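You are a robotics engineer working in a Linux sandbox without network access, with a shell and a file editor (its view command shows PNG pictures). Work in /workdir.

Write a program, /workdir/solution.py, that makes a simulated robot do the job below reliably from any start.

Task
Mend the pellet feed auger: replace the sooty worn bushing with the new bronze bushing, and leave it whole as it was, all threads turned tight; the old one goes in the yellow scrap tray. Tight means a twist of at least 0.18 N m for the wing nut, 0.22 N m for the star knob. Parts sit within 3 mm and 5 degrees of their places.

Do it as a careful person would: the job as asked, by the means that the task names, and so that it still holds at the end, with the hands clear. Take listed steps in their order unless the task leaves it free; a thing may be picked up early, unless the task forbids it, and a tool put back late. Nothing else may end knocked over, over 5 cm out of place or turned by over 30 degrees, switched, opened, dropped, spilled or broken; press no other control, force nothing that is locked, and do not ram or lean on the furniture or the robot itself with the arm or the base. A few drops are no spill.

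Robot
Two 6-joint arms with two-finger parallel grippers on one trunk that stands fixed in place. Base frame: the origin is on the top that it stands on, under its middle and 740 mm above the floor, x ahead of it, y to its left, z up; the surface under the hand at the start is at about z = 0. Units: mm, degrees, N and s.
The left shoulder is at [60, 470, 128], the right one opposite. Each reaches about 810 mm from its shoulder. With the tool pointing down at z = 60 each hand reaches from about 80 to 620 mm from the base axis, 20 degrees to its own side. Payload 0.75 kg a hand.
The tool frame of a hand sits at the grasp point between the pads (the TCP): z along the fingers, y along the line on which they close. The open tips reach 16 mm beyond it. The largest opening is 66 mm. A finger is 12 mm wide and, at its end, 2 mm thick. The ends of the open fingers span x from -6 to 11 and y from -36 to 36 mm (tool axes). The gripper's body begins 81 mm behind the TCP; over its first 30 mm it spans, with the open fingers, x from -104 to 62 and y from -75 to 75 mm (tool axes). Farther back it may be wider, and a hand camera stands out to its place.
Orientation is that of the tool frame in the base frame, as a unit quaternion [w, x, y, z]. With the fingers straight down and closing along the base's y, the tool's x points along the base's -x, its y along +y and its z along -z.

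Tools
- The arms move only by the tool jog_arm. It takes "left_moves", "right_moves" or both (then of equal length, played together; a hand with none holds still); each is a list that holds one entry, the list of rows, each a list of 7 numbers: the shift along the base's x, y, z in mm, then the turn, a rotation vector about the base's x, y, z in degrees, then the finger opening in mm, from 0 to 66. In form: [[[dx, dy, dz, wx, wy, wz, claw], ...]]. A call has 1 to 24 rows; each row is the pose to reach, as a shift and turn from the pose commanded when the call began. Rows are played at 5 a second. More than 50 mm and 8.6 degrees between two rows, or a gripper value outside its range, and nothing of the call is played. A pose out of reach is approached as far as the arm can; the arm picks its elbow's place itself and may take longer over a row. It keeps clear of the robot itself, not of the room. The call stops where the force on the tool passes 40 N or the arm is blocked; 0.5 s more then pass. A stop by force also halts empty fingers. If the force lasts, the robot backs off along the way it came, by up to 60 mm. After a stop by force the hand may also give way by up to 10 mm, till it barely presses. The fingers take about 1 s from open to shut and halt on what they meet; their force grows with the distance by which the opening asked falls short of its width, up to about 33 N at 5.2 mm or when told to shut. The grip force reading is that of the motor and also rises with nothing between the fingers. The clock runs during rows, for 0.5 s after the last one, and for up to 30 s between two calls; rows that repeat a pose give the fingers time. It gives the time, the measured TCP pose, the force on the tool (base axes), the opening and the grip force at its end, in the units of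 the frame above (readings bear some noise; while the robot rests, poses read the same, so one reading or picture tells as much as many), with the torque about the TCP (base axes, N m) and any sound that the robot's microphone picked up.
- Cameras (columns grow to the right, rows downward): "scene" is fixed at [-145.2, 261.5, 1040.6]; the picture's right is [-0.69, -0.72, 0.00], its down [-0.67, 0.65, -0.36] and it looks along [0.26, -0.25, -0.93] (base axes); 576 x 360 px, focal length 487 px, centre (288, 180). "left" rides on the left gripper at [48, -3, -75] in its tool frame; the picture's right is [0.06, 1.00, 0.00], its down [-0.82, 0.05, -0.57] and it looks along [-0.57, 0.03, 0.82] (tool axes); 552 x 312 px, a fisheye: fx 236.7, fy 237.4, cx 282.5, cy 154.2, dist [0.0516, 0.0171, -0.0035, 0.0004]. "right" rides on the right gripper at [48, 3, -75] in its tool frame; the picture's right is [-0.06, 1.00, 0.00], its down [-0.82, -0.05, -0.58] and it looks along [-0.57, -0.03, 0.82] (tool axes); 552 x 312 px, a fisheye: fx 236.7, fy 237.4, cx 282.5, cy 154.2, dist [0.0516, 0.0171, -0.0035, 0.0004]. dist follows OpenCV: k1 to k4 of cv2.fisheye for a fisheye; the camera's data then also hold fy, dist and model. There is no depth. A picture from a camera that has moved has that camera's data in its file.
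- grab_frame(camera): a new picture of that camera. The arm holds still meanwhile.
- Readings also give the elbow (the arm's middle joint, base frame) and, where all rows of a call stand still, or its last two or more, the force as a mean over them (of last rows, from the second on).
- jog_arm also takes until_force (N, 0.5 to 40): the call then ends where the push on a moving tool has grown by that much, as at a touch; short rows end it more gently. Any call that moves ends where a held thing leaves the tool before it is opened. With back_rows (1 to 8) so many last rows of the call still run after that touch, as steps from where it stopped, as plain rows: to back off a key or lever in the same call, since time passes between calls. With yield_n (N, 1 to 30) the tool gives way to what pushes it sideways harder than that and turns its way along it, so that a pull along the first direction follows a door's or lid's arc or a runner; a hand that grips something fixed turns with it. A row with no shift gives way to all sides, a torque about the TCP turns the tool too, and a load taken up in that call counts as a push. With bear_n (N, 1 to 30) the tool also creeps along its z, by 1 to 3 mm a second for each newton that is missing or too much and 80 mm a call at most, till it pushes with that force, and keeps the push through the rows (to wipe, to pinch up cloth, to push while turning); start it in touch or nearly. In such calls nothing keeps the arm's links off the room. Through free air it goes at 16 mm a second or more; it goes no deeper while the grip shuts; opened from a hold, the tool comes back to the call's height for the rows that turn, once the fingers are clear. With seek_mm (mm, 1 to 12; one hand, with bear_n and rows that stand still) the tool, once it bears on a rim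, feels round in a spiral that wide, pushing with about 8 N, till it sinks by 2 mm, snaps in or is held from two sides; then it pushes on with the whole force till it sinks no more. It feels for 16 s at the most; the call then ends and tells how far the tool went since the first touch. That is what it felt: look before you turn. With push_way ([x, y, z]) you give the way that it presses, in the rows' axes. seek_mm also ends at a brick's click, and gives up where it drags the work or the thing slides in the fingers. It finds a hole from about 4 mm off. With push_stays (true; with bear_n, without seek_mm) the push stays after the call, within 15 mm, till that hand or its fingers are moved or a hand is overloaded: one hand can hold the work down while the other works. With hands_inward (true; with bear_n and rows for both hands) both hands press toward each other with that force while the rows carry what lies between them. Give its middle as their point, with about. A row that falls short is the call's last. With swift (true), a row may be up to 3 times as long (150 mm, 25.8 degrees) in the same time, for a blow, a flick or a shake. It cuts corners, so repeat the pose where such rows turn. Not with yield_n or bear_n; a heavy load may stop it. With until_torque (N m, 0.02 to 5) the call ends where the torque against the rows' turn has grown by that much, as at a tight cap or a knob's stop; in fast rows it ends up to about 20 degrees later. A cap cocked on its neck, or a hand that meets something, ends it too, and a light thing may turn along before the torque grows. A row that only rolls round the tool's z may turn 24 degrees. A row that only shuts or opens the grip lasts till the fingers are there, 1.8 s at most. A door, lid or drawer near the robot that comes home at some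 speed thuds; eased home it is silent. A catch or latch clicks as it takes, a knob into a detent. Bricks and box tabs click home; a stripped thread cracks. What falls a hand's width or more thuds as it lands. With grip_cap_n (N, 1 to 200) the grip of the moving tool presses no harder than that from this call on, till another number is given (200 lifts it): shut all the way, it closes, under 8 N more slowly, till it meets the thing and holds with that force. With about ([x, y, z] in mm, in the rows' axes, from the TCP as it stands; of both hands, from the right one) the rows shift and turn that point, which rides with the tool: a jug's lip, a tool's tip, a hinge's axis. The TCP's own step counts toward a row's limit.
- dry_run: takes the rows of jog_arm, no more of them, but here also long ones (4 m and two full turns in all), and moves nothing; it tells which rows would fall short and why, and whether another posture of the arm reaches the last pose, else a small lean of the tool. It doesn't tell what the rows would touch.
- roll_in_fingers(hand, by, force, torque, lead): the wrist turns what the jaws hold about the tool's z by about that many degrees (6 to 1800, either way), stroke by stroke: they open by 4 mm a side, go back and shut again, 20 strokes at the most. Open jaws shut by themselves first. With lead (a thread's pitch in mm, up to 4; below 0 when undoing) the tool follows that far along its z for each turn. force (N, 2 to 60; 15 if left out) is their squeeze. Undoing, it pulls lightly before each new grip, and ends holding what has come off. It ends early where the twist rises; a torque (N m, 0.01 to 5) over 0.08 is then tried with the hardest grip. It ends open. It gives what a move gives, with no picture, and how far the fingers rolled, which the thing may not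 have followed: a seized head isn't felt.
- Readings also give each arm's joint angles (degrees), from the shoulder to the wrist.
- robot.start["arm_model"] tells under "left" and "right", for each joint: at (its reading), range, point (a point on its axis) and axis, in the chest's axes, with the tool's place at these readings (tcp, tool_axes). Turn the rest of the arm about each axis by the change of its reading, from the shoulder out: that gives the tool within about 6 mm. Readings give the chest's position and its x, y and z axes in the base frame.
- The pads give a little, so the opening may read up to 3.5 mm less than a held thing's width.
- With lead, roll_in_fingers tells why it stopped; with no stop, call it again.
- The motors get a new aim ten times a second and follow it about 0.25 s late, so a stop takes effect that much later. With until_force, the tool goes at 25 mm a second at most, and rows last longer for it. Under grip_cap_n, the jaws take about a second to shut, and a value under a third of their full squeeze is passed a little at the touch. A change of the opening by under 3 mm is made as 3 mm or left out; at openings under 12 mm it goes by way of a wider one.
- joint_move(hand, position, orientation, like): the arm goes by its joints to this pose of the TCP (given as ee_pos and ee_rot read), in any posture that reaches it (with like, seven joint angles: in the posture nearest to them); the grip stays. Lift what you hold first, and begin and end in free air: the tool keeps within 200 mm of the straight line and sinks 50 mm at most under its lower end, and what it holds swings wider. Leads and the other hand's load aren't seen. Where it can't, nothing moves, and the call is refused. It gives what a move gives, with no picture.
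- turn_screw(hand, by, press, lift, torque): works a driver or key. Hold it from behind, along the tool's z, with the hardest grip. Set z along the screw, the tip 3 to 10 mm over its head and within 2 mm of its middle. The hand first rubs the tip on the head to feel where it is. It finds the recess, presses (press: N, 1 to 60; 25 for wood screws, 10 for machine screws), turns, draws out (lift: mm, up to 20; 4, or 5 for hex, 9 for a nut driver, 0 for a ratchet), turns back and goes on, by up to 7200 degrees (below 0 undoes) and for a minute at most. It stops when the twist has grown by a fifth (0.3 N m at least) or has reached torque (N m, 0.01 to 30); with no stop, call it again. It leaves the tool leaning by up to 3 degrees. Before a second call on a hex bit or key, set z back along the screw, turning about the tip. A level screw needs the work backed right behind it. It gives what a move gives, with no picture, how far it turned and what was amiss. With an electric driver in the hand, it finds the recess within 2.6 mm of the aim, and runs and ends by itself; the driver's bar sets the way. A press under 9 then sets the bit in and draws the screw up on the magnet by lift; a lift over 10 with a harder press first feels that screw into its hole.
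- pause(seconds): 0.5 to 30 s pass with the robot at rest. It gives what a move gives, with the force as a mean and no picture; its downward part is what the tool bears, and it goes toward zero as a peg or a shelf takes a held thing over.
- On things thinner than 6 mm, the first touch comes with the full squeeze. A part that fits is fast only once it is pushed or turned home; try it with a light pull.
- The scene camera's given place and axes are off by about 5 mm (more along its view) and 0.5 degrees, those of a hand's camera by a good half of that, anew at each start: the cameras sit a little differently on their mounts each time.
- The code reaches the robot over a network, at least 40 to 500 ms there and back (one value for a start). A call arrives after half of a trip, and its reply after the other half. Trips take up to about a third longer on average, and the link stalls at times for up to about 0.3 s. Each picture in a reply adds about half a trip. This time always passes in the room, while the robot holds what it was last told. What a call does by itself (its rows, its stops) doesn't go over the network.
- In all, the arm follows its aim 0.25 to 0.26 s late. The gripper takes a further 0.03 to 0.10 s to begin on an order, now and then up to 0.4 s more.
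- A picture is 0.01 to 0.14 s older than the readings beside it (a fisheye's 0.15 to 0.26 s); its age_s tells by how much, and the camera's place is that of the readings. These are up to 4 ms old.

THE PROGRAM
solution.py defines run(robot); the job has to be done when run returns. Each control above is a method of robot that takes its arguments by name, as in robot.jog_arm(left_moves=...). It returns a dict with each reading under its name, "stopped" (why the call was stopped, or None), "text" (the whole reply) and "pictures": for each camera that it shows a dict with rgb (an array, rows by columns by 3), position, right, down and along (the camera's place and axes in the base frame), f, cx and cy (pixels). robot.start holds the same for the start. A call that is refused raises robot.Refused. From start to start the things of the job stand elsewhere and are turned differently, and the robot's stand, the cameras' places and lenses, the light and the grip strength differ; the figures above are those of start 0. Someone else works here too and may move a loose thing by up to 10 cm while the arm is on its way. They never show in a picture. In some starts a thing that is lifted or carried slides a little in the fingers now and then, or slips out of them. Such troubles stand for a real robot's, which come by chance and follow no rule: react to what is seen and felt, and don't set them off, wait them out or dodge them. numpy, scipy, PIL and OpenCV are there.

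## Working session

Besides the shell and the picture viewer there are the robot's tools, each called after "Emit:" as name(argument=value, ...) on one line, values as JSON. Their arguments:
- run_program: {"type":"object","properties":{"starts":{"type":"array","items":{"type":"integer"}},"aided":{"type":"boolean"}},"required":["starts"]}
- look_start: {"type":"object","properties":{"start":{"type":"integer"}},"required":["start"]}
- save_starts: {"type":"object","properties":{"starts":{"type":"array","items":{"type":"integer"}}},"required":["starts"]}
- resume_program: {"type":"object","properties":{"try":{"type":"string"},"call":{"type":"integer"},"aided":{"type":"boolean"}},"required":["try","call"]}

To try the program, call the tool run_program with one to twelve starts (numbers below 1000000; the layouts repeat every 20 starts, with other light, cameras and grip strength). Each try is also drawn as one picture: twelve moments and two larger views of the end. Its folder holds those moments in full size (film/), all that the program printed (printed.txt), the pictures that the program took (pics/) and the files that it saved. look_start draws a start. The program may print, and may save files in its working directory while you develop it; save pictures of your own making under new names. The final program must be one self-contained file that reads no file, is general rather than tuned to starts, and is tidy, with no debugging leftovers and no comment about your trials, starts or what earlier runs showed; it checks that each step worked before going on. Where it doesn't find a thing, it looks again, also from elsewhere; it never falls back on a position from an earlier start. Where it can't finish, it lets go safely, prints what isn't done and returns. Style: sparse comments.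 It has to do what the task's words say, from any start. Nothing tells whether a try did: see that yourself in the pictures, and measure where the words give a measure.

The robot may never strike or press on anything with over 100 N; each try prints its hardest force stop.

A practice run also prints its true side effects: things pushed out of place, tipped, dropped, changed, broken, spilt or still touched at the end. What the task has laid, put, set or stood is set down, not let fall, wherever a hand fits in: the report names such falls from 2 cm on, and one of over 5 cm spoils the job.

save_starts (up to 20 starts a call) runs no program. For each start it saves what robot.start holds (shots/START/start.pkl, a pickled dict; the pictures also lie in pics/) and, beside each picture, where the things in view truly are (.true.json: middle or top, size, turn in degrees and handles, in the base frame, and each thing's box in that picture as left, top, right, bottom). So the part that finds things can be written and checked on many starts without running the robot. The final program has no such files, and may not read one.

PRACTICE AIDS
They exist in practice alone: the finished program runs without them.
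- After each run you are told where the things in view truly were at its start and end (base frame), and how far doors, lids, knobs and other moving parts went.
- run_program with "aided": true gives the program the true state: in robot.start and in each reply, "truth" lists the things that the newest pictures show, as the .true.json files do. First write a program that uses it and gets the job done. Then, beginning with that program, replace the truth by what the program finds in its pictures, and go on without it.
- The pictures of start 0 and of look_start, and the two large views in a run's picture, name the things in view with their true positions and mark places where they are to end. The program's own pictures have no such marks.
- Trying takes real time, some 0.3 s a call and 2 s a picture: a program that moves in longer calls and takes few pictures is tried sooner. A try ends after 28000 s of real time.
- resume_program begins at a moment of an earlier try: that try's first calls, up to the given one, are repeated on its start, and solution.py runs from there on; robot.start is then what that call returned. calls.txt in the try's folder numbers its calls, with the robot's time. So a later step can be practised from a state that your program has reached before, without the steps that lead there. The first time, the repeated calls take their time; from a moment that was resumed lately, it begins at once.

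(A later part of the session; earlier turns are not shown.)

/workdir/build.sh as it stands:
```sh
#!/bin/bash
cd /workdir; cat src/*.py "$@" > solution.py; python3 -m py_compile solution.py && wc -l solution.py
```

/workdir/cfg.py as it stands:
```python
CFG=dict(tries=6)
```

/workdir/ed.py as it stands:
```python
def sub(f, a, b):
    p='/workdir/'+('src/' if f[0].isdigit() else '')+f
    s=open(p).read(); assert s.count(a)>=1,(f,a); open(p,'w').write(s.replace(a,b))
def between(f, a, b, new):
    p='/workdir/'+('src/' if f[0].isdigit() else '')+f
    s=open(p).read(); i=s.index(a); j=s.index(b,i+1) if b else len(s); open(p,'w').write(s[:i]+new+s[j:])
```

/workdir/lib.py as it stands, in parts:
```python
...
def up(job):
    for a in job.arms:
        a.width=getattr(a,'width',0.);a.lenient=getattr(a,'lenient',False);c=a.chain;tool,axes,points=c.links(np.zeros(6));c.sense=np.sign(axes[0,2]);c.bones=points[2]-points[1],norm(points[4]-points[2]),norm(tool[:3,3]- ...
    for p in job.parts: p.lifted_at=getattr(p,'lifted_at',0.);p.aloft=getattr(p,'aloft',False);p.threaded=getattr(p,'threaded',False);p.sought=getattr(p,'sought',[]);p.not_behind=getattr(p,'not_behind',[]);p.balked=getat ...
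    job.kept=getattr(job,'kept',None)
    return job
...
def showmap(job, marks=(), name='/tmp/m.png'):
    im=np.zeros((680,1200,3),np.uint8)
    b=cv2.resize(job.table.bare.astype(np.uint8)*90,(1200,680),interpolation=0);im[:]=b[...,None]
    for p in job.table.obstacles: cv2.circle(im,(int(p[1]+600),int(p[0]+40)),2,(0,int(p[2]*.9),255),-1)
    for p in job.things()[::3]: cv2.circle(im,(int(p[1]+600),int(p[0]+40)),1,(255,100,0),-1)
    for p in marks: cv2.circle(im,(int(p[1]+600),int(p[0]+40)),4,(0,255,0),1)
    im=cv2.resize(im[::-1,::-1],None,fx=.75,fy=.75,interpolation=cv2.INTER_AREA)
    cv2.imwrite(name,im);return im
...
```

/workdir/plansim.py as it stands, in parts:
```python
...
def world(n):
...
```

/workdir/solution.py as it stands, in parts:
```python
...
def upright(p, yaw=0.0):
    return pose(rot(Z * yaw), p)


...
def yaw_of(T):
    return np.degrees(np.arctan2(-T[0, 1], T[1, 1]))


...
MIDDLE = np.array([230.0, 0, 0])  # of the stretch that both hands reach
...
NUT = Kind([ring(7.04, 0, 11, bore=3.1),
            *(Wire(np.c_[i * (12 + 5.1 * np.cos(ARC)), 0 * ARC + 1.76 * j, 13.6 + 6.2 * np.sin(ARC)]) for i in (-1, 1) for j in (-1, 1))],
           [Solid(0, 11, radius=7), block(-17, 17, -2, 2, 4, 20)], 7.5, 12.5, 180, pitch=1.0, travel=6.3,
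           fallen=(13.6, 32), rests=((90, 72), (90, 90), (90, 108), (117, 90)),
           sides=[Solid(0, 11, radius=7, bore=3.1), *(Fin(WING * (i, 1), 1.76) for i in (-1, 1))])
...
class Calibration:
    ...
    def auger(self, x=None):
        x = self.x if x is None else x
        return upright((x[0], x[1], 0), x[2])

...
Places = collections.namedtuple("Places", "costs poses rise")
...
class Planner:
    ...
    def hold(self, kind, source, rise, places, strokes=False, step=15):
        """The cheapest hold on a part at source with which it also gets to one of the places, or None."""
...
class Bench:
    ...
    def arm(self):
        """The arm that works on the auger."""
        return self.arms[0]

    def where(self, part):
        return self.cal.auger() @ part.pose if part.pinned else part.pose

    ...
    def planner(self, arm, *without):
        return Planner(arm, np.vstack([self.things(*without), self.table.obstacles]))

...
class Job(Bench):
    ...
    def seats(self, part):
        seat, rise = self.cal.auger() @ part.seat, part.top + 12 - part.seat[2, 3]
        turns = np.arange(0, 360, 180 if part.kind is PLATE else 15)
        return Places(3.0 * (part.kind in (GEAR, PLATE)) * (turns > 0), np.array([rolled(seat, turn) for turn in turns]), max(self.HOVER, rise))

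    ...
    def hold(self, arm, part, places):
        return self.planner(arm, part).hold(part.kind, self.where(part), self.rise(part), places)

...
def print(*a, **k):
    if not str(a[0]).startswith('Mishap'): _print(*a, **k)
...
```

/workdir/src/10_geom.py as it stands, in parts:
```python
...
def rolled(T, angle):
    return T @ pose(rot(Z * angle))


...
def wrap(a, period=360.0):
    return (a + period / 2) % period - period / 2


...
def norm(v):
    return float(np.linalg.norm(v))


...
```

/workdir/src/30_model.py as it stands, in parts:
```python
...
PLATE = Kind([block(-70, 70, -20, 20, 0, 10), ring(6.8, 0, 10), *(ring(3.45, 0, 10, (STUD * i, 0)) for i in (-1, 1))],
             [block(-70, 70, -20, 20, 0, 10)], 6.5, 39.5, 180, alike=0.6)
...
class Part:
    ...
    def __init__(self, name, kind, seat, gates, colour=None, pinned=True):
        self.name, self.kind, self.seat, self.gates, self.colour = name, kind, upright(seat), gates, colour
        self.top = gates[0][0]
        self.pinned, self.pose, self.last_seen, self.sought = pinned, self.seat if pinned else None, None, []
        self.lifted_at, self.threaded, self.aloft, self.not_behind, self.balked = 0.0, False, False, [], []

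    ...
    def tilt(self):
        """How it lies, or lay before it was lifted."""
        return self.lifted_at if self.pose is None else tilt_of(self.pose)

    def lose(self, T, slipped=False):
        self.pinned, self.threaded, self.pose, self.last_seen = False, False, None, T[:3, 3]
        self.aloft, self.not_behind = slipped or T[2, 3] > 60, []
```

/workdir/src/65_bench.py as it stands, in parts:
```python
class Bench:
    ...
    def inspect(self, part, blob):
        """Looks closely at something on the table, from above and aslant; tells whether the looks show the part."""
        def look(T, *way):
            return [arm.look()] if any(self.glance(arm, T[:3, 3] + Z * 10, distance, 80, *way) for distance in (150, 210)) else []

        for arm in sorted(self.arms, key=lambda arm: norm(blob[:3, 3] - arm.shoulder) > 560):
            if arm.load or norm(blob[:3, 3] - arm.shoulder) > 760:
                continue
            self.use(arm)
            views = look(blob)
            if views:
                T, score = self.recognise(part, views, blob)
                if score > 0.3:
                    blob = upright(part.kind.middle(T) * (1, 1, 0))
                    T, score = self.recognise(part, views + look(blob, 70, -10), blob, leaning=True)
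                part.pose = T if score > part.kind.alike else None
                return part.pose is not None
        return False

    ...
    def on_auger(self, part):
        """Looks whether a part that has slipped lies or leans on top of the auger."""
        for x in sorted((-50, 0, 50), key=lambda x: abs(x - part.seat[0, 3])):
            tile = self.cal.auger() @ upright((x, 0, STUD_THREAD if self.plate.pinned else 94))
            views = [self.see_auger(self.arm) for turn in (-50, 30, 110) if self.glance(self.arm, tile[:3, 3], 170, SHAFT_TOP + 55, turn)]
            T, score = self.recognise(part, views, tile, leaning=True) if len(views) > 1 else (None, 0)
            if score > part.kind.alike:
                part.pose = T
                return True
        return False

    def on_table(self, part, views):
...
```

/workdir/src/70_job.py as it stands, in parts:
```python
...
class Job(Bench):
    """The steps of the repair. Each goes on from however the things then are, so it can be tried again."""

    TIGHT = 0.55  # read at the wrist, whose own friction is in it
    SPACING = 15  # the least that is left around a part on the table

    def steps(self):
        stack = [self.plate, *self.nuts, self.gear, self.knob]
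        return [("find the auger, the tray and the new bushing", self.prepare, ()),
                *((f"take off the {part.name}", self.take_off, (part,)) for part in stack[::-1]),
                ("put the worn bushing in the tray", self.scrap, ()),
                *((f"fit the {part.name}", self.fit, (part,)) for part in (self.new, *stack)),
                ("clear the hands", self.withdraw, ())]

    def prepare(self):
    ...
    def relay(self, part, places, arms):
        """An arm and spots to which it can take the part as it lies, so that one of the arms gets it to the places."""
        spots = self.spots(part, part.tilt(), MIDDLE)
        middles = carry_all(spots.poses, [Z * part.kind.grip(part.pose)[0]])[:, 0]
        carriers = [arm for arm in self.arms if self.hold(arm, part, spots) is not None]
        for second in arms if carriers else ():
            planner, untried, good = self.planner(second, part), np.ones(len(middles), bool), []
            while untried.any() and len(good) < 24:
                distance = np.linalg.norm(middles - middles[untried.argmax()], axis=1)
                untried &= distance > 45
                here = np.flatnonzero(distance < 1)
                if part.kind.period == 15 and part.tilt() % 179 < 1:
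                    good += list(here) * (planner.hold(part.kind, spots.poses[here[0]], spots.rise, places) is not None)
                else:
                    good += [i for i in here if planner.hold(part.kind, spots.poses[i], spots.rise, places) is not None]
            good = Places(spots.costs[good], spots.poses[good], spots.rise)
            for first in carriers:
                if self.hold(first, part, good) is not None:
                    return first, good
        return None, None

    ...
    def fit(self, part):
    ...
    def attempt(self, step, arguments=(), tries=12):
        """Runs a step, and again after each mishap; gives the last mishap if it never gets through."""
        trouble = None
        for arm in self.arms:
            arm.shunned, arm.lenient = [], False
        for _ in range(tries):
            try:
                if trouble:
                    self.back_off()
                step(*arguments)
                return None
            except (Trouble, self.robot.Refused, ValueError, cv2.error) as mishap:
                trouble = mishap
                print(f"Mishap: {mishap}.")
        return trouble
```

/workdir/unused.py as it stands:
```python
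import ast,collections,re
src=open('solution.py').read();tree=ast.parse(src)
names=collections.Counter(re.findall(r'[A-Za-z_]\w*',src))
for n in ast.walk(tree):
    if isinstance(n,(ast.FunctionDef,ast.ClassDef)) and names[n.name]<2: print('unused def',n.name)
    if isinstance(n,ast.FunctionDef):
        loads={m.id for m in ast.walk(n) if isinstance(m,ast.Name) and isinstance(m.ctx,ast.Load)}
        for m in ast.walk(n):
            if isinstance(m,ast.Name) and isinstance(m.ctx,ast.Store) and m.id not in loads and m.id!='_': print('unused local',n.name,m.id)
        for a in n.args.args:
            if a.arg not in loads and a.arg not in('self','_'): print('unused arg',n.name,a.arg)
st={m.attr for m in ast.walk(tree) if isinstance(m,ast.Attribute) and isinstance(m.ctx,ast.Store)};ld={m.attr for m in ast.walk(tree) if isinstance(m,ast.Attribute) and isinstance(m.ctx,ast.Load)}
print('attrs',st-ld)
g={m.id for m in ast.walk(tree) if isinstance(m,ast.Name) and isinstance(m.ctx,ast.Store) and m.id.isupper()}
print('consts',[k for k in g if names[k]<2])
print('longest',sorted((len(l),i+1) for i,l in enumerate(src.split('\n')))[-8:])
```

```bash
cd /workdir && cp old/solution_066.py solution.py && cat > t58.py <<'E'
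from plansim import *
import json
def state(n,ckn):
    J,log=world(n);K=ck('06[2-9]_start%d'%n,ckn)
    for p,k in zip(J.parts,K.parts): p.pose,p.pinned=k.pose,k.pinned
    J.kept=K.kept
    return J,log
if __name__=='__main__':
    J,log=state(1212,'ck_10')
    print(J.cal.auger()[:3,3],yaw_of(J.cal.auger()),J.arm.name,J.tray[:3,3])
    for p in J.parts: print(p.name,p.pinned,None if p.pose is None else J.where(p)[:3,3])
    nut=next(p for p in J.nuts if not p.pinned)
    nut.pose=upright((265,-205,0),20)
    for a in J.arms:a.lenient=True
    spots=J.spots(nut,0,MIDDLE);seats=J.seats(nut)
    cells={}
    for c,T in zip(spots.costs,spots.poses): cells.setdefault(tuple(T[:2,3].round()),[]).append((c,T))
    t0=time.time()
    im=showmap(J,[]);cv2.imwrite('/tmp/a.png',im)
    print([ (a.name,J.hold(a,nut,spots) is not None) for a in J.arms])
    L,R=J.arms;pl=J.planner(L,nut);pr=J.planner(R,nut)
    n=0
    for xy,es in cells.items():
        P=Places(np.array([e[0] for e in es]),np.array([e[1] for e in es]),spots.rise)
        r=pr.hold(NUT,nut.pose,35,P) is not None
        if not r: continue
        l=sum(pl.hold(NUT,T,35,seats) is not None for T in P.poses[:4])
        print(xy,'%.1f'%es[0][0],r,l,'%.0f'%(time.time()-t0),flush=True)
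        if time.time()-t0>100:break
E
timeout 200 python3 t58.py
```

```text
[130.44  63.56   0.  ] 90.93969679075849 left [ 132.15 -228.99   -0.  ]
worn bushing False [ 130.94 -204.23    4.61]
new bushing True [130.44  63.56  81.63]
retainer plate True [130.44  63.56 106.17]
first wing nut True [129.54 118.55 116.07]
second wing nut False [ 240.55 -122.84    0.07]
drive gear False [201.14 358.88  -0.89]
star knob False [196.85 193.62  -0.94]
[('left', False), ('right', True)]
(np.float64(260.0), np.float64(-200.0)) 1.7 True 0 0
(np.float64(280.0), np.float64(-200.0)) 1.7 True 0 1
(np.float64(260.0), np.float64(-180.0)) 1.7 True 0 1
(np.float64(300.0), np.float64(-200.0)) 1.8 True 0 1
(np.float64(260.0), np.float64(-220.0)) 1.9 True 0 1
(np.float64(280.0), np.float64(-220.0)) 1.9 True 0 1
(np.float64(300.0), np.float64(-220.0)) 1.9 True 0 1
(np.float64(320.0), np.float64(-220.0)) 2.0 True 0 1
(np.float64(260.0), np.float64(-240.0)) 2.0 True 0 2
(np.float64(280.0), np.float64(-240.0)) 2.0 True 0 2
(np.float64(280.0), np.float64(-180.0)) 2.1 True 2 2
(np.float64(300.0), np.float64(-240.0)) 2.1 True 0 2
(np.float64(320.0), np.float64(-240.0)) 2.1 True 0 2
(np.float64(260.0), np.float64(-160.0)) 2.1 True 2 3
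(np.float64(260.0), np.float64(-260.0)) 2.2 True 0 3
(np.float64(300.0), np.float64(-260.0)) 2.2 True 0 3
(np.float64(300.0), np.float64(-180.0)) 2.3 True 0 3
(np.float64(320.0), np.float64(-200.0)) 2.3 True 0 3
(np.float64(220.0), np.float64(-100.0)) 2.3 True 0 3
(np.float64(340.0), np.float64(-260.0)) 2.4 True 0 4
(np.float64(280.0), np.float64(-280.0)) 2.4 True 0 4
(np.float64(340.0), np.float64(-220.0)) 2.4 True 0 4
(np.float64(240.0), np.float64(-140.0)) 2.4 True 2 4
(np.float64(360.0), np.float64(-240.0)) 2.4 True 0 4
(np.float64(320.0), np.float64(-280.0)) 2.5 True 0 5
(np.float64(380.0), np.float64(-260.0)) 2.5 True 0 5
(np.float64(280.0), np.float64(-160.0)) 2.5 True 0 5
(np.float64(260.0), np.float64(-300.0)) 2.5 True 0 5
(np.float64(300.0), np.float64(-300.0)) 2.6 True 0 5
(np.float64(360.0), np.float64(-280.0)) 2.6 True 0 5
(np.float64(200.0), np.float64(-100.0)) 2.6 True 0 6
(np.float64(240.0), np.float64(-120.0)) 2.6 True 0 6
(np.float64(260.0), np.float64(-140.0)) 2.6 True 0 6
(np.float64(320.0), np.float64(-180.0)) 2.6 True 0 6
(np.float64(340.0), np.float64(-300.0)) 2.7 True 0 6
(np.float64(240.0), np.float64(-180.0)) 2.7 True 0 7
(np.float64(280.0), np.float64(-320.0)) 2.7 True 0 7
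(np.float64(240.0), np.float64(-160.0)) 2.7 True 1 7
(np.float64(400.0), np.float64(-280.0)) 2.7 True 0 7
(np.float64(320.0), np.float64(-320.0)) 2.8 True 0 7
(np.float64(300.0), np.float64(-160.0)) 2.8 True 0 7
(np.float64(380.0), np.float64(-300.0)) 2.8 True 0 7
(np.float64(340.0), np.float64(-200.0)) 2.8 True 0 8
(np.float64(360.0), np.float64(-220.0)) 2.8 True 0 8
(np.float64(240.0), np.float64(-100.0)) 2.9 True 1 8
(np.float64(360.0), np.float64(-320.0)) 2.9 True 0 8
(np.float64(300.0), np.float64(-340.0)) 2.9 True 0 9
(np.float64(220.0), np.float64(-80.0)) 2.9 True 0 9
(np.float64(240.0), np.float64(-200.0)) 2.9 True 0 9
(np.float64(280.0), np.float64(-140.0)) 2.9 True 0 10
(np.float64(420.0), np.float64(-300.0)) 3.0 True 0 10
(np.float64(220.0), np.float64(-120.0)) 3.0 True 0 10
(np.float64(340.0), np.float64(-340.0)) 3.0 True 0 10
(np.float64(400.0), np.float64(-320.0)) 3.0 True 0 10
(np.float64(180.0), np.float64(-100.0)) 3.0 True 0 11
(np.float64(260.0), np.float64(-120.0)) 3.0 True 0 11
(np.float64(320.0), np.float64(-160.0)) 3.1 True 0 11
(np.float64(320.0), np.float64(-360.0)) 3.1 True 0 12
(np.float64(380.0), np.float64(-340.0)) 3.1 True 0 12
(np.float64(240.0), np.float64(-220.0)) 3.2 True 0 12
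(np.float64(280.0), np.float64(-360.0)) 3.2 True 0 12
(np.float64(340.0), np.float64(-180.0)) 3.2 True 0 12
(np.float64(440.0), np.float64(-320.0)) 3.2 True 0 12
(np.float64(360.0), np.float64(-360.0)) 3.2 True 0 12
(np.float64(300.0), np.float64(-380.0)) 3.2 True 0 13
(np.float64(260.0), np.float64(-340.0)) 3.2 True 0 13
(np.float64(420.0), np.float64(-260.0)) 3.2 True 0 13
(np.float64(420.0), np.float64(-340.0)) 3.2 True 0 13
(np.float64(300.0), np.float64(-140.0)) 3.3 True 0 14
(np.float64(360.0), np.float64(-200.0)) 3.3 True 0 14
(np.float64(340.0), np.float64(-380.0)) 3.3 True 0 14
(np.float64(460.0), np.float64(-300.0)) 3.3 True 0 14
(np.float64(400.0), np.float64(-240.0)) 3.3 True 0 14
(np.float64(400.0), np.float64(-360.0)) 3.3 True 0 14
(np.float64(380.0), np.float64(-220.0)) 3.3 True 0 14
(np.float64(280.0), np.float64(-120.0)) 3.3 True 0 15
(np.float64(440.0), np.float64(-280.0)) 3.4 True 0 15
(np.float64(480.0), np.float64(-320.0)) 3.4 True 0 15
(np.float64(380.0), np.float64(-380.0)) 3.4 True 0 15
(np.float64(320.0), np.float64(-400.0)) 3.4 True 0 16
(np.float64(460.0), np.float64(-340.0)) 3.4 True 0 16
(np.float64(440.0), np.float64(-360.0)) 3.5 True 0 16
(np.float64(340.0), np.float64(-160.0)) 3.5 True 0 16
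(np.float64(320.0), np.float64(-140.0)) 3.5 True 0 17
(np.float64(360.0), np.float64(-400.0)) 3.5 True 0 17
(np.float64(420.0), np.float64(-380.0)) 3.5 True 0 18
(np.float64(220.0), np.float64(-140.0)) 3.5 True 0 18
(np.float64(240.0), np.float64(-240.0)) 3.6 True 0 18
(np.float64(400.0), np.float64(-400.0)) 3.6 True 0 18
(np.float64(200.0), np.float64(-120.0)) 3.6 True 0 19
(np.float64(480.0), np.float64(-360.0)) 3.7 True 0 19
(np.float64(380.0), np.float64(-200.0)) 3.7 True 0 19
(np.float64(460.0), np.float64(-380.0)) 3.7 True 0 20
(np.float64(360.0), np.float64(-180.0)) 3.7 True 0 20
(np.float64(200.0), np.float64(-80.0)) 3.8 True 0 21
(np.float64(440.0), np.float64(-400.0)) 3.8 True 0 21
(np.float64(240.0), np.float64(-280.0)) 3.8 True 0 21
(np.float64(220.0), np.float64(-60.0)) 3.8 True 0 22
(np.float64(260.0), np.float64(-100.0)) 3.9 True 0 23
(np.float64(480.0), np.float64(-400.0)) 3.9 True 0 23
(np.float64(280.0), np.float64(-400.0)) 4.0 True 0 24
(np.float64(500.0), np.float64(-300.0)) 4.0 True 0 24
(np.float64(240.0), np.float64(-80.0)) 4.1 True 0 25
(np.float64(240.0), np.float64(-320.0)) 4.1 True 0 25
(np.float64(340.0), np.float64(-420.0)) 4.1 True 0 25
(np.float64(380.0), np.float64(-180.0)) 4.1 True 0 26
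(np.float64(420.0), np.float64(-220.0)) 4.1 True 0 26
(np.float64(440.0), np.float64(-240.0)) 4.2 True 0 26
(np.float64(480.0), np.float64(-280.0)) 4.2 True 0 26
(np.float64(260.0), np.float64(-380.0)) 4.2 True 0 26
(np.float64(300.0), np.float64(-420.0)) 4.2 True 0 26
(np.float64(380.0), np.float64(-420.0)) 4.2 True 0 27
(np.float64(500.0), np.float64(-340.0)) 4.2 True 0 27
(np.float64(400.0), np.float64(-200.0)) 4.2 True 0 27
(np.float64(460.0), np.float64(-260.0)) 4.2 True 0 27
(np.float64(240.0), np.float64(-360.0)) 4.3 True 0 27
(np.float64(420.0), np.float64(-420.0)) 4.3 True 0 28
(np.float64(300.0), np.float64(-120.0)) 4.3 True 0 28
(np.float64(220.0), np.float64(-160.0)) 4.4 True 0 29
(np.float64(340.0), np.float64(-140.0)) 4.5 True 0 29
(np.float64(500.0), np.float64(-380.0)) 4.5 True 0 29
(np.float64(460.0), np.float64(-420.0)) 4.5 True 0 30
(np.float64(360.0), np.float64(-160.0)) 4.5 True 0 30
(np.float64(320.0), np.float64(-440.0)) 4.7 True 0 30
(np.float64(520.0), np.float64(-280.0)) 4.8 True 0 30
(np.float64(360.0), np.float64(-440.0)) 4.8 True 0 30
(np.float64(520.0), np.float64(-320.0)) 4.9 True 0 31
(np.float64(400.0), np.float64(-440.0)) 4.9 True 0 31
(np.float64(500.0), np.float64(-260.0)) 5.1 True 0 31
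(np.float64(440.0), np.float64(-440.0)) 5.1 True 0 31
(np.float64(280.0), np.float64(-100.0)) 5.1 True 0 32
(np.float64(480.0), np.float64(-240.0)) 5.1 True 0 32
(np.float64(520.0), np.float64(-360.0)) 5.1 True 0 33
(np.float64(400.0), np.float64(-180.0)) 5.1 True 0 33
(np.float64(480.0), np.float64(-440.0)) 5.2 True 0 33
(np.float64(240.0), np.float64(-400.0)) 5.2 True 0 33
(np.float64(500.0), np.float64(-420.0)) 5.3 True 0 34
(np.float64(160.0), np.float64(-100.0)) 5.3 True 0 34
(np.float64(320.0), np.float64(-120.0)) 5.3 True 0 34
(np.float64(440.0), np.float64(-200.0)) 5.3 True 0 35
(np.float64(460.0), np.float64(-220.0)) 5.4 True 0 35
(np.float64(220.0), np.float64(-380.0)) 5.4 True 0 35
(np.float64(520.0), np.float64(-400.0)) 5.4 True 0 36
(np.float64(340.0), np.float64(-460.0)) 5.4 True 0 36
(np.float64(260.0), np.float64(-420.0)) 5.5 True 0 36
(np.float64(540.0), np.float64(-300.0)) 5.5 True 0 36
(np.float64(380.0), np.float64(-460.0)) 5.5 True 0 36
(np.float64(180.0), np.float64(-120.0)) 5.6 True 0 37
(np.float64(260.0), np.float64(-80.0)) 5.6 True 0 38
(np.float64(280.0), np.float64(-440.0)) 5.6 True 0 38
(np.float64(420.0), np.float64(-460.0)) 5.6 True 0 38
(np.float64(300.0), np.float64(-460.0)) 5.7 True 0 38
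(np.float64(540.0), np.float64(-340.0)) 5.8 True 0 38
(np.float64(460.0), np.float64(-460.0)) 5.8 True 0 38
(np.float64(380.0), np.float64(-160.0)) 5.8 True 0 39
(np.float64(240.0), np.float64(-60.0)) 5.9 True 0 40
(np.float64(200.0), np.float64(-60.0)) 5.9 True 2 41
(np.float64(540.0), np.float64(-260.0)) 6.0 True 0 41
(np.float64(340.0), np.float64(-120.0)) 6.0 True 0 42
(np.float64(540.0), np.float64(-380.0)) 6.0 True 0 42
(np.float64(220.0), np.float64(-340.0)) 6.1 True 0 42
(np.float64(300.0), np.float64(-100.0)) 6.2 True 0 43
(np.float64(220.0), np.float64(-180.0)) 6.2 True 0 44
(np.float64(360.0), np.float64(-140.0)) 6.2 True 0 44
(np.float64(320.0), np.float64(-480.0)) 6.2 True 0 44
(np.float64(220.0), np.float64(-40.0)) 6.3 True 0 46
(np.float64(360.0), np.float64(-480.0)) 6.3 True 0 46
(np.float64(20.0), np.float64(-140.0)) 6.4 True 0 46
(np.float64(420.0), np.float64(-180.0)) 6.4 True 0 46
(np.float64(400.0), np.float64(-480.0)) 6.4 True 0 47
(np.float64(40.0), np.float64(-120.0)) 6.5 True 0 47
(np.float64(440.0), np.float64(-480.0)) 6.5 True 0 47
(np.float64(500.0), np.float64(-460.0)) 6.5 True 0 47
(np.float64(100.0), np.float64(-100.0)) 6.6 True 0 47
(np.float64(520.0), np.float64(-440.0)) 6.7 True 0 48
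(np.float64(480.0), np.float64(-480.0)) 6.7 True 0 48
(np.float64(540.0), np.float64(-420.0)) 6.8 True 0 48
(np.float64(240.0), np.float64(-440.0)) 6.9 True 0 49
(np.float64(400.0), np.float64(-160.0)) 6.9 True 0 49
(np.float64(260.0), np.float64(-460.0)) 7.0 True 0 50
(np.float64(20.0), np.float64(-120.0)) 7.0 True 0 50
(np.float64(520.0), np.float64(-240.0)) 7.1 True 0 50
(np.float64(200.0), np.float64(-360.0)) 7.1 True 0 51
(np.float64(80.0), np.float64(-100.0)) 7.1 True 0 51
(np.float64(280.0), np.float64(-480.0)) 7.2 True 0 51
(np.float64(20.0), np.float64(-180.0)) 7.2 True 0 52
(np.float64(60.0), np.float64(-120.0)) 7.5 True 0 52
(np.float64(560.0), np.float64(-320.0)) 7.5 True 0 52
(np.float64(60.0), np.float64(-100.0)) 7.6 True 0 53
(np.float64(340.0), np.float64(-500.0)) 7.6 True 0 53
(np.float64(380.0), np.float64(-500.0)) 7.7 True 0 53
(np.float64(40.0), np.float64(-140.0)) 7.7 True 0 54
(np.float64(100.0), np.float64(-80.0)) 7.7 True 0 54
(np.float64(500.0), np.float64(-220.0)) 7.7 True 0 55
(np.float64(20.0), np.float64(-220.0)) 7.8 True 0 55
(np.float64(420.0), np.float64(-500.0)) 7.8 True 0 55
(np.float64(560.0), np.float64(-280.0)) 7.8 True 0 56
(np.float64(300.0), np.float64(-500.0)) 7.8 True 0 56
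(np.float64(120.0), np.float64(-100.0)) 7.9 True 1 56
(np.float64(460.0), np.float64(-500.0)) 7.9 True 0 56
(np.float64(560.0), np.float64(-360.0)) 7.9 True 0 57
(np.float64(520.0), np.float64(-480.0)) 7.9 True 0 57
(np.float64(540.0), np.float64(-460.0)) 8.1 True 0 58
(np.float64(500.0), np.float64(-500.0)) 8.1 True 0 58
(np.float64(560.0), np.float64(-400.0)) 8.2 True 0 59
(np.float64(40.0), np.float64(-100.0)) 8.2 True 0 59
(np.float64(0.0), np.float64(-200.0)) 8.5 True 0 60
(np.float64(240.0), np.float64(-480.0)) 8.5 True 0 60
(np.float64(40.0), np.float64(-160.0)) 8.5 True 0 60
(np.float64(280.0), np.float64(-80.0)) 8.5 True 0 62
(np.float64(320.0), np.float64(-520.0)) 8.9 True 0 62
(np.float64(20.0), np.float64(-260.0)) 8.9 True 0 63
(np.float64(80.0), np.float64(-120.0)) 8.9 True 0 63
(np.float64(360.0), np.float64(-520.0)) 9.0 True 0 63
(np.float64(380.0), np.float64(-140.0)) 9.0 True 0 64
(np.float64(400.0), np.float64(-520.0)) 9.1 True 0 64
(np.float64(0.0), np.float64(-240.0)) 9.1 True 0 65
(np.float64(260.0), np.float64(-500.0)) 9.1 True 0 65
(np.float64(440.0), np.float64(-520.0)) 9.2 True 0 65
(np.float64(480.0), np.float64(-520.0)) 9.3 True 0 66
(np.float64(540.0), np.float64(-500.0)) 9.3 True 0 66
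(np.float64(480.0), np.float64(-200.0)) 9.4 True 0 67
(np.float64(560.0), np.float64(-440.0)) 9.4 True 0 68
(np.float64(100.0), np.float64(-60.0)) 9.7 True 0 69
(np.float64(280.0), np.float64(-520.0)) 9.7 True 0 69
(np.float64(420.0), np.float64(-160.0)) 9.8 True 0 70
(np.float64(140.0), np.float64(-100.0)) 9.8 True 0 70
(np.float64(40.0), np.float64(-200.0)) 10.1 True 0 71
(np.float64(520.0), np.float64(-520.0)) 10.2 True 0 71
(np.float64(220.0), np.float64(-420.0)) 10.2 True 0 71
(np.float64(460.0), np.float64(-180.0)) 10.3 True 0 72
(np.float64(300.0), np.float64(-540.0)) 10.5 True 0 73
(np.float64(340.0), np.float64(-540.0)) 10.5 True 0 74
(np.float64(380.0), np.float64(-540.0)) 10.6 True 0 74
(np.float64(0.0), np.float64(-280.0)) 10.6 True 0 74
(np.float64(20.0), np.float64(-300.0)) 10.7 True 0 75
(np.float64(420.0), np.float64(-540.0)) 10.7 True 0 75
(np.float64(560.0), np.float64(-480.0)) 10.7 True 0 76
(np.float64(460.0), np.float64(-540.0)) 10.8 True 0 76
(np.float64(240.0), np.float64(-520.0)) 10.9 True 0 76
(np.float64(40.0), np.float64(-240.0)) 11.2 True 0 77
(np.float64(260.0), np.float64(-540.0)) 11.7 True 0 77
(np.float64(560.0), np.float64(-520.0)) 11.9 True 0 78
(np.float64(40.0), np.float64(-280.0)) 12.6 True 0 79
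(np.float64(500.0), np.float64(-540.0)) 12.6 True 0 79
(np.float64(200.0), np.float64(-400.0)) 13.0 True 0 79
(np.float64(220.0), np.float64(-540.0)) 13.4 True 0 80
(np.float64(320.0), np.float64(-560.0)) 13.5 True 0 80
(np.float64(360.0), np.float64(-560.0)) 13.5 True 0 81
(np.float64(400.0), np.float64(-560.0)) 13.6 True 0 81
(np.float64(440.0), np.float64(-560.0)) 13.7 True 0 81
(np.float64(280.0), np.float64(-560.0)) 13.8 True 0 82
(np.float64(220.0), np.float64(-460.0)) 13.9 True 0 82
(np.float64(540.0), np.float64(-540.0)) 14.2 True 0 83
(np.float64(160.0), np.float64(-360.0)) 14.4 True 0 83
(np.float64(480.0), np.float64(-560.0)) 14.6 True 0 83
(np.float64(180.0), np.float64(-380.0)) 14.9 True 0 84
(np.float64(240.0), np.float64(-560.0)) 15.0 True 0 84
(np.float64(220.0), np.float64(-500.0)) 15.3 True 0 85
(np.float64(200.0), np.float64(-440.0)) 16.1 True 0 86
(np.float64(200.0), np.float64(-480.0)) 18.8 True 0 86
(np.float64(200.0), np.float64(-520.0)) 20.0 True 0 86
```

```bash
cd /workdir && grep -n "def rolled" -A4 src/10_geom.py; grep -n "def wrap" -A2 src/10_geom.py; grep -n "clock" src/*.py; grep -n "def read\|def note\|def update\|def absorb" -A16 src/40_robot.py | head -60; sed -n '/^class Arm/,/def reach/p' src/40_robot.py | head -70; cat ed.py; for d in runs/06[4-7]_*; do tail -1 $d/calls.txt | cut -d' ' -f2; done | sort -n | tail -12 | tr '\n' ' '
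```

```text
59:def rolled(T, angle):
60-    return T @ pose(rot(Z * angle))
61-
62-
63-def upright(p, yaw=0.0):
84:def wrap(a, period=360.0):
85-    return (a + period / 2) % period - period / 2
86-
class Arm:
    """One arm, moved in true poses: the readings corrected by the calibration."""

    # Short of the robot's own body, of a wall behind the shoulder, of the stretched elbow and of the wrist's flip.
    LIMITS = np.array([(-76, 76), (-18, 68), (27, 170), (-120, 120), (9, 123.5), (-171, 171)])
    HOME = np.array([0.0, -12, 80, 0, 112, 0])
    EASE = np.array([1.5, 5, 22, 10, 10, 10])
    FRICTION = np.array([0.15, 0.25, 0.55, 0.22, 0.28, 0.25])

    def __init__(self, robot, name, calibration):
        self.robot, self.name, self.cal = robot, name, calibration
        start = robot.start
        self.chain = Chain(start["arm_model"][name], np.array(start["chest position"]))
        self.shoulder = self.chain.points[1]
        self.side = np.sign(self.shoulder[1])
        self.take(start)
        self.lens = inv(self.chain.forward(self.q)) @ View(start["pictures"][name]).read
        self.claw = 66.0
        self.learned = np.zeros((2, 6))
        self.lag = self.band(self.q).mean(0)
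        self.adrift, self.calibrated = True, False
        self.load, self.grasp, self.width, self.shunned, self.lenient = None, None, 0.0, [], False
        self.last_look = self.tool

    def take(self, reply):
        w, x, y, z = reply[self.name + "_ee_rot"]
        read = pose(Rotation.from_quat([x, y, z, w]).as_matrix(), reply[self.name + "_ee_pos"])
        coarse = np.array(reply[self.name + "_joint angles"])[self.chain.live]
        fine = self.chain.solve(read, coarse)
        self.q = coarse if fine is None else fine
        self.opening = reply[self.name + "_opening"]
        self.twist = -np.dot(reply[self.name + "_torque"], read[:3, 2])
        return reply

    def errors(self, x=None):
        first = self.cal.FIRST[self.name]
        return (self.cal.x if x is None else x)[first:first + 21]

    def tool_at(self, q, x=None):
        e = self.errors(x)
        return nudge(self.chain.forward(q + e[:6]), e[15:] + np.r_[e[12:15], 0, 0, 0])

    def mount(self, x=None):
        return nudge(self.lens, self.errors(x)[6:12])

    @property
    def tool(self):
        return self.tool_at(self.q)

    def as_read(self, goal):
        e = self.errors()
        return nudge(goal, -e[15:] - np.r_[e[12:15], 0, 0, 0])

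    def joints(self, goal, q):
        """The joint readings near q that put the true tool at the goal, or None."""
        q = self.chain.solve(self.as_read(goal), q + self.errors()[:6])
        return None if q is None else q - self.errors()[:6]

    def postures(self, goals):
        return self.chain.inverse(self.as_read(goals)) - self.errors()[:6]

    def reach(self, goal, spare=0.0):
def sub(f, a, b):
    p='/workdir/'+('src/' if f[0].isdigit() else '')+f
    s=open(p).read(); assert s.count(a)>=1,(f,a); open(p,'w').write(s.replace(a,b))
def between(f, a, b, new):
    p='/workdir/'+('src/' if f[0].isdigit() else '')+f
    s=open(p).read(); i=s.index(a); j=s.index(b,i+1) if b else len(s); open(p,'w').write(s[:i]+new+s[j:])
1319.4 1334.6 1338.9 1342.2 1385.2 1393.1 1421.7 1443.8 1494.0 1539.5 1788.4 7366.9 
```

```bash
cd /workdir && grep -n "clock" dev.py | head -5; grep -n "self.take(" src/40_robot.py; cat > a.py <<'E'
from ed import *
between('70_job.py','        for second in arms if carriers else ():','            good = Places(spots.costs[good]','''        # The stretch that both hands reach may be narrow, so the best spots are at last tried one by one.
        for (apart, enough), second in itertools.product([(45, 24), (1, 72)][:1 + self.arm.lenient], arms if carriers else ()):
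            planner, untried, good = self.planner(second, part), (spots.costs < spots.costs[0] + 3) | (apart > 1), []
            while untried.any() and len(good) < enough:
                distance = np.linalg.norm(middles - middles[untried.argmax()], axis=1)
                untried &= distance > apart
                here = np.flatnonzero(distance < 1)
                if part.kind.period == 15 and part.tilt() % 179 < 1:
                    good += list(here) * (planner.hold(part.kind, spots.poses[here[0]], spots.rise, places) is not None)
                else:
                    good += [i for i in here if planner.hold(part.kind, spots.poses[i], spots.rise, places) is not None]
''')
sub('40_robot.py','        self.opening = reply[self.name + "_opening"]\n','        self.opening, self.clock = reply[self.name + "_opening"], reply["clock"]\n')
sub('70_job.py','''    SPACING = 15  # the least that is left around a part on the table
''','''    SPACING = 15  # the least that is left around a part on the table
    PATIENCE = 2000  # seconds after which a step is not tried again
''')
sub('70_job.py','''        trouble = None
        for arm in self.arms:
            arm.shunned, arm.lenient = [], False
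        for _ in range(tries):
            try:
''','''        trouble, began = None, max(arm.clock for arm in self.arms)
        for arm in self.arms:
            arm.shunned, arm.lenient = [], False
        for _ in range(tries):
            if max(arm.clock for arm in self.arms) > began + self.PATIENCE:
                break
            try:
''')
sub('30_model.py','''        self.pinned, self.pose, self.last_seen, self.sought = pinned, self.seat if pinned else None, None, []
''','''        self.pinned, self.pose, self.last_seen, self.last_yaw, self.sought = pinned, self.seat if pinned else None, None, 0.0, []
''')
sub('30_model.py','''        self.pinned, self.threaded, self.pose, self.last_seen = False, False, None, T[:3, 3]
''','''        self.pinned, self.threaded, self.pose, self.last_seen, self.last_yaw = False, False, None, T[:3, 3], yaw_of(T)
''')
sub('65_bench.py','''                part.pose = T if score > part.kind.alike else None
                return part.pose is not None
''','''                if score > part.kind.alike:
                    # The plate's ends look alike; it is taken to have turned the least.
                    part.pose = rolled(T, 180 * (part.kind is PLATE and abs(wrap(yaw_of(T) - part.last_yaw)) > 90))
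                return score > part.kind.alike
''')
sub('lib.py',"a.width=getattr(a,'width',0.);","a.width=getattr(a,'width',0.);a.clock=getattr(a,'clock',0.);")
sub('lib.py',"p.lifted_at=getattr(p,'lifted_at',0.);","p.lifted_at=getattr(p,'lifted_at',0.);p.last_yaw=getattr(p,'last_yaw',0.);")
E
python3 a.py; grep -n "self.inspect(" src/*.py
cat > t59.py <<'E'
from t58 import *
for xy,yaw in (((265,-205),20),((300,-260),75),((380,-330),130),((262,-200),100)):
    J,log=state(1212,'ck_10');nut=next(p for p in J.nuts if not p.pinned);nut.pose=upright((*xy,0),yaw)
    for a in J.arms:a.lenient=False
    def resc(part): raise Exception('rescue')
    J.rescue=resc;t0=time.time()
    try: J.fit(nut)
    except Exception as e: log.append('FAIL %r'%e)
    print(xy,yaw,'%.0fs'%(time.time()-t0),' '.join(log),flush=True)
E
timeout 400 python3 t59.py
```

```text
8:    def __init__(s, robot, n=0): s._r = robot; s.start = robot.start; s.Refused = robot.Refused; s.n = n; s.truth = {}; s.fresh = []; s.clock=robot.start['clock']; s.note(robot.start); s.last=robot.start
16:            r = f(**a); s.n += 1; s.note(r); s.clock = r.get('clock', s.clock)
18:            ex = [x for x in r['text'].split('\n') if not x.strip().startswith(('left_', 'right_', 'chest', 'clock', 'left joints', 'right joints', 'taken', 'stops so far', 'hardest press', 'hardest press of'))]
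25:    r = D['robot']; line = '%d %.0fs ' % (r.n, r.clock) + ' '.join(('%.2f' % x if isinstance(x, float) else str(x)) for x in a)
64:        self.take(start)
136:        reply = self.take(self.robot.jog_arm(**{self.name + "_moves": [moves]}, **options))
153:            self.take(self.robot.joint_move(hand=self.name, position=T[:3, 3].tolist(), orientation=[w, x, y, z]))
160:        self.take(self.robot.pause(seconds=seconds))
src/65_bench.py:329:                    if self.inspect(part, blob):
src/70_job.py:241:            if self.inspect(part, upright(place)):
(265, -205) 20 62s r-160/-18 >100,-100; -0/-30 [D1 r13] ; [D1 r9]
(300, -260) 75 59s r-105/-18 >100,-100; -0/-30 [D1 r13] ; [D1 r9]
(380, -330) 130 66s r-50/-18 >100,-100; -0/-30 [D1 r12] ; [D1 r9]
(262, -200) 100 45s -65/30 >120,280; -30/-12 ;
```

```bash
cd /workdir && cat > t59.py <<'E'
from t58 import *
for xy,yaw in (((265,-205),20),((380,-330),130)):
    J,log=state(1212,'ck_10');nut=next(p for p in J.nuts if not p.pinned);nut.pose=upright((*xy,0),yaw)
    for a in J.arms:a.lenient=True
    sp=J.spots
    def spots(*a,**k):
        s=sp(*a,**k);m=(s.poses[:,0,3]>235)|(s.poses[:,1,3]>100);return Places(s.costs[m],s.poses[m],s.rise)
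    J.spots=spots
    def resc(part): raise Exception('rescue')
    J.rescue=resc;t0=time.time()
    try: J.fit(nut)
    except Exception as e: log.append('FAIL %r'%e)
    print(xy,yaw,'%.0fs'%(time.time()-t0),' '.join(log),flush=True)
E
timeout 200 python3 t59.py & (timeout 200 python3 plansim.py 1212 1160 1172 ; ) ; wait; ./build.sh; python3 unused.py; diff solution.py old/solution_066.py
```

```text
(265, -205) 20 33s r20/-0 >240,-140; 135/-18 [D1 r13] ; [D1 r12]
1212 46s 1/-12>200,200; 46/-18>200,360; 16/-12>200,-81; 16/-18>60,220; -89/18c-6a0>140,280; -104/42>131,-204; 60/-18; 180/18c-6a0; 30/-18; -60/-2; -105/-18; 90/-12;
(380, -330) 130 33s r-50/-0 >239,-139; 135/-18 [D1 r14] ; [D1 r12]
1160 35s -15/-12>260,380; 45/-12>300,460; 15/-12>240,220; -15/-6>120,240; -90/0c-6a0>200,300; 90/-42>139,-218; 75/-12; 180/0c-6a0; -0/-6; 90/-12; 45/-12; -120/-12;
1172 45s 1/-12>200,200; -149/12>180,-100; -14/-18>300,500; 16/-18>180,340; -89/18c-6a0>140,280; -104/42>129,-203; 75/-18; 180/18c-6a0; -90/-12; 90/-18; -150/12; 90/-12;
2184 solution.py
unused arg edges eye
unused arg edges step
unused arg hides eye
unused arg hides skin
unused arg edges step
unused arg hides skin
attrs set()
consts []
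longest [(144, 1438), (144, 1674), (145, 1100), (145, 1493), (145, 1677), (148, 1490), (149, 1532), (151, 1101)]
590c590
<         self.pinned, self.pose, self.last_seen, self.last_yaw, self.sought = pinned, self.seat if pinned else None, None, 0.0, []
---
>         self.pinned, self.pose, self.last_seen, self.sought = pinned, self.seat if pinned else None, None, []
605c605
<         self.pinned, self.threaded, self.pose, self.last_seen, self.last_yaw = False, False, None, T[:3, 3], yaw_of(T)
---
>         self.pinned, self.threaded, self.pose, self.last_seen = False, False, None, T[:3, 3]
687c687
<         self.opening, self.clock = reply[self.name + "_opening"], reply["clock"]
---
>         self.opening = reply[self.name + "_opening"]
1556,1559c1556,1557
<                 if score > part.kind.alike:
<                     # The plate's ends look alike; it is taken to have turned the least.
<                     part.pose = rolled(T, 180 * (part.kind is PLATE and abs(wrap(yaw_of(T) - part.last_yaw)) > 90))
<                 return score > part.kind.alike
---
>                 part.pose = T if score > part.kind.alike else None
>                 return part.pose is not None
1630d1627
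<     PATIENCE = 2000  # seconds after which a step is not tried again
1785,1788c1782,1784
<         # The stretch that both hands reach may be narrow, so the best spots are at last tried one by one.
<         for (apart, enough), second in itertools.product([(45, 24), (1, 72)][:1 + self.arm.lenient], arms if carriers else ()):
<             planner, untried, good = self.planner(second, part), (spots.costs < spots.costs[0] + 3) | (apart > 1), []
<             while untried.any() and len(good) < enough:
---
>         for second in arms if carriers else ():
>             planner, untried, good = self.planner(second, part), np.ones(len(middles), bool), []
>             while untried.any() and len(good) < 24:
1790c1786
<                 untried &= distance > apart
---
>                 untried &= distance > 45
2157c2153
<         trouble, began = None, max(arm.clock for arm in self.arms)
---
>         trouble = None
2161,2162d2156
<             if max(arm.clock for arm in self.arms) > began + self.PATIENCE:
<                 break
```

```bash
cd /workdir && cat src/*.py | cmp - solution.py && echo "solution.py = src build" && cp solution.py old/solution_068.py && sed -n 1778,1800p solution.py
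```

```text
solution.py = src build
        arm.move(raised(arm.tool, self.HOVER), 10)

    def relay(self, part, places, arms):
        """An arm and spots to which it can take the part as it lies, so that one of the arms gets it to the places."""
        spots = self.spots(part, part.tilt(), MIDDLE)
        middles = carry_all(spots.poses, [Z * part.kind.grip(part.pose)[0]])[:, 0]
        carriers = [arm for arm in self.arms if self.hold(arm, part, spots) is not None]
        # The stretch that both hands reach may be narrow, so the best spots are at last tried one by one.
        for (apart, enough), second in itertools.product([(45, 24), (1, 72)][:1 + self.arm.lenient], arms if carriers else ()):
            planner, untried, good = self.planner(second, part), (spots.costs < spots.costs[0] + 3) | (apart > 1), []
            while untried.any() and len(good) < enough:
                distance = np.linalg.norm(middles - middles[untried.argmax()], axis=1)
                untried &= distance > apart
                here = np.flatnonzero(distance < 1)
                if part.kind.period == 15 and part.tilt() % 179 < 1:
                    good += list(here) * (planner.hold(part.kind, spots.poses[here[0]], spots.rise, places) is not None)
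                else:
                    good += [i for i in here if planner.hold(part.kind, spots.poses[i], spots.rise, places) is not None]
            good = Places(spots.costs[good], spots.poses[good], spots.rise)
            for first in carriers:
                if self.hold(first, part, good) is not None:
                    return first, good
        return None, None
```

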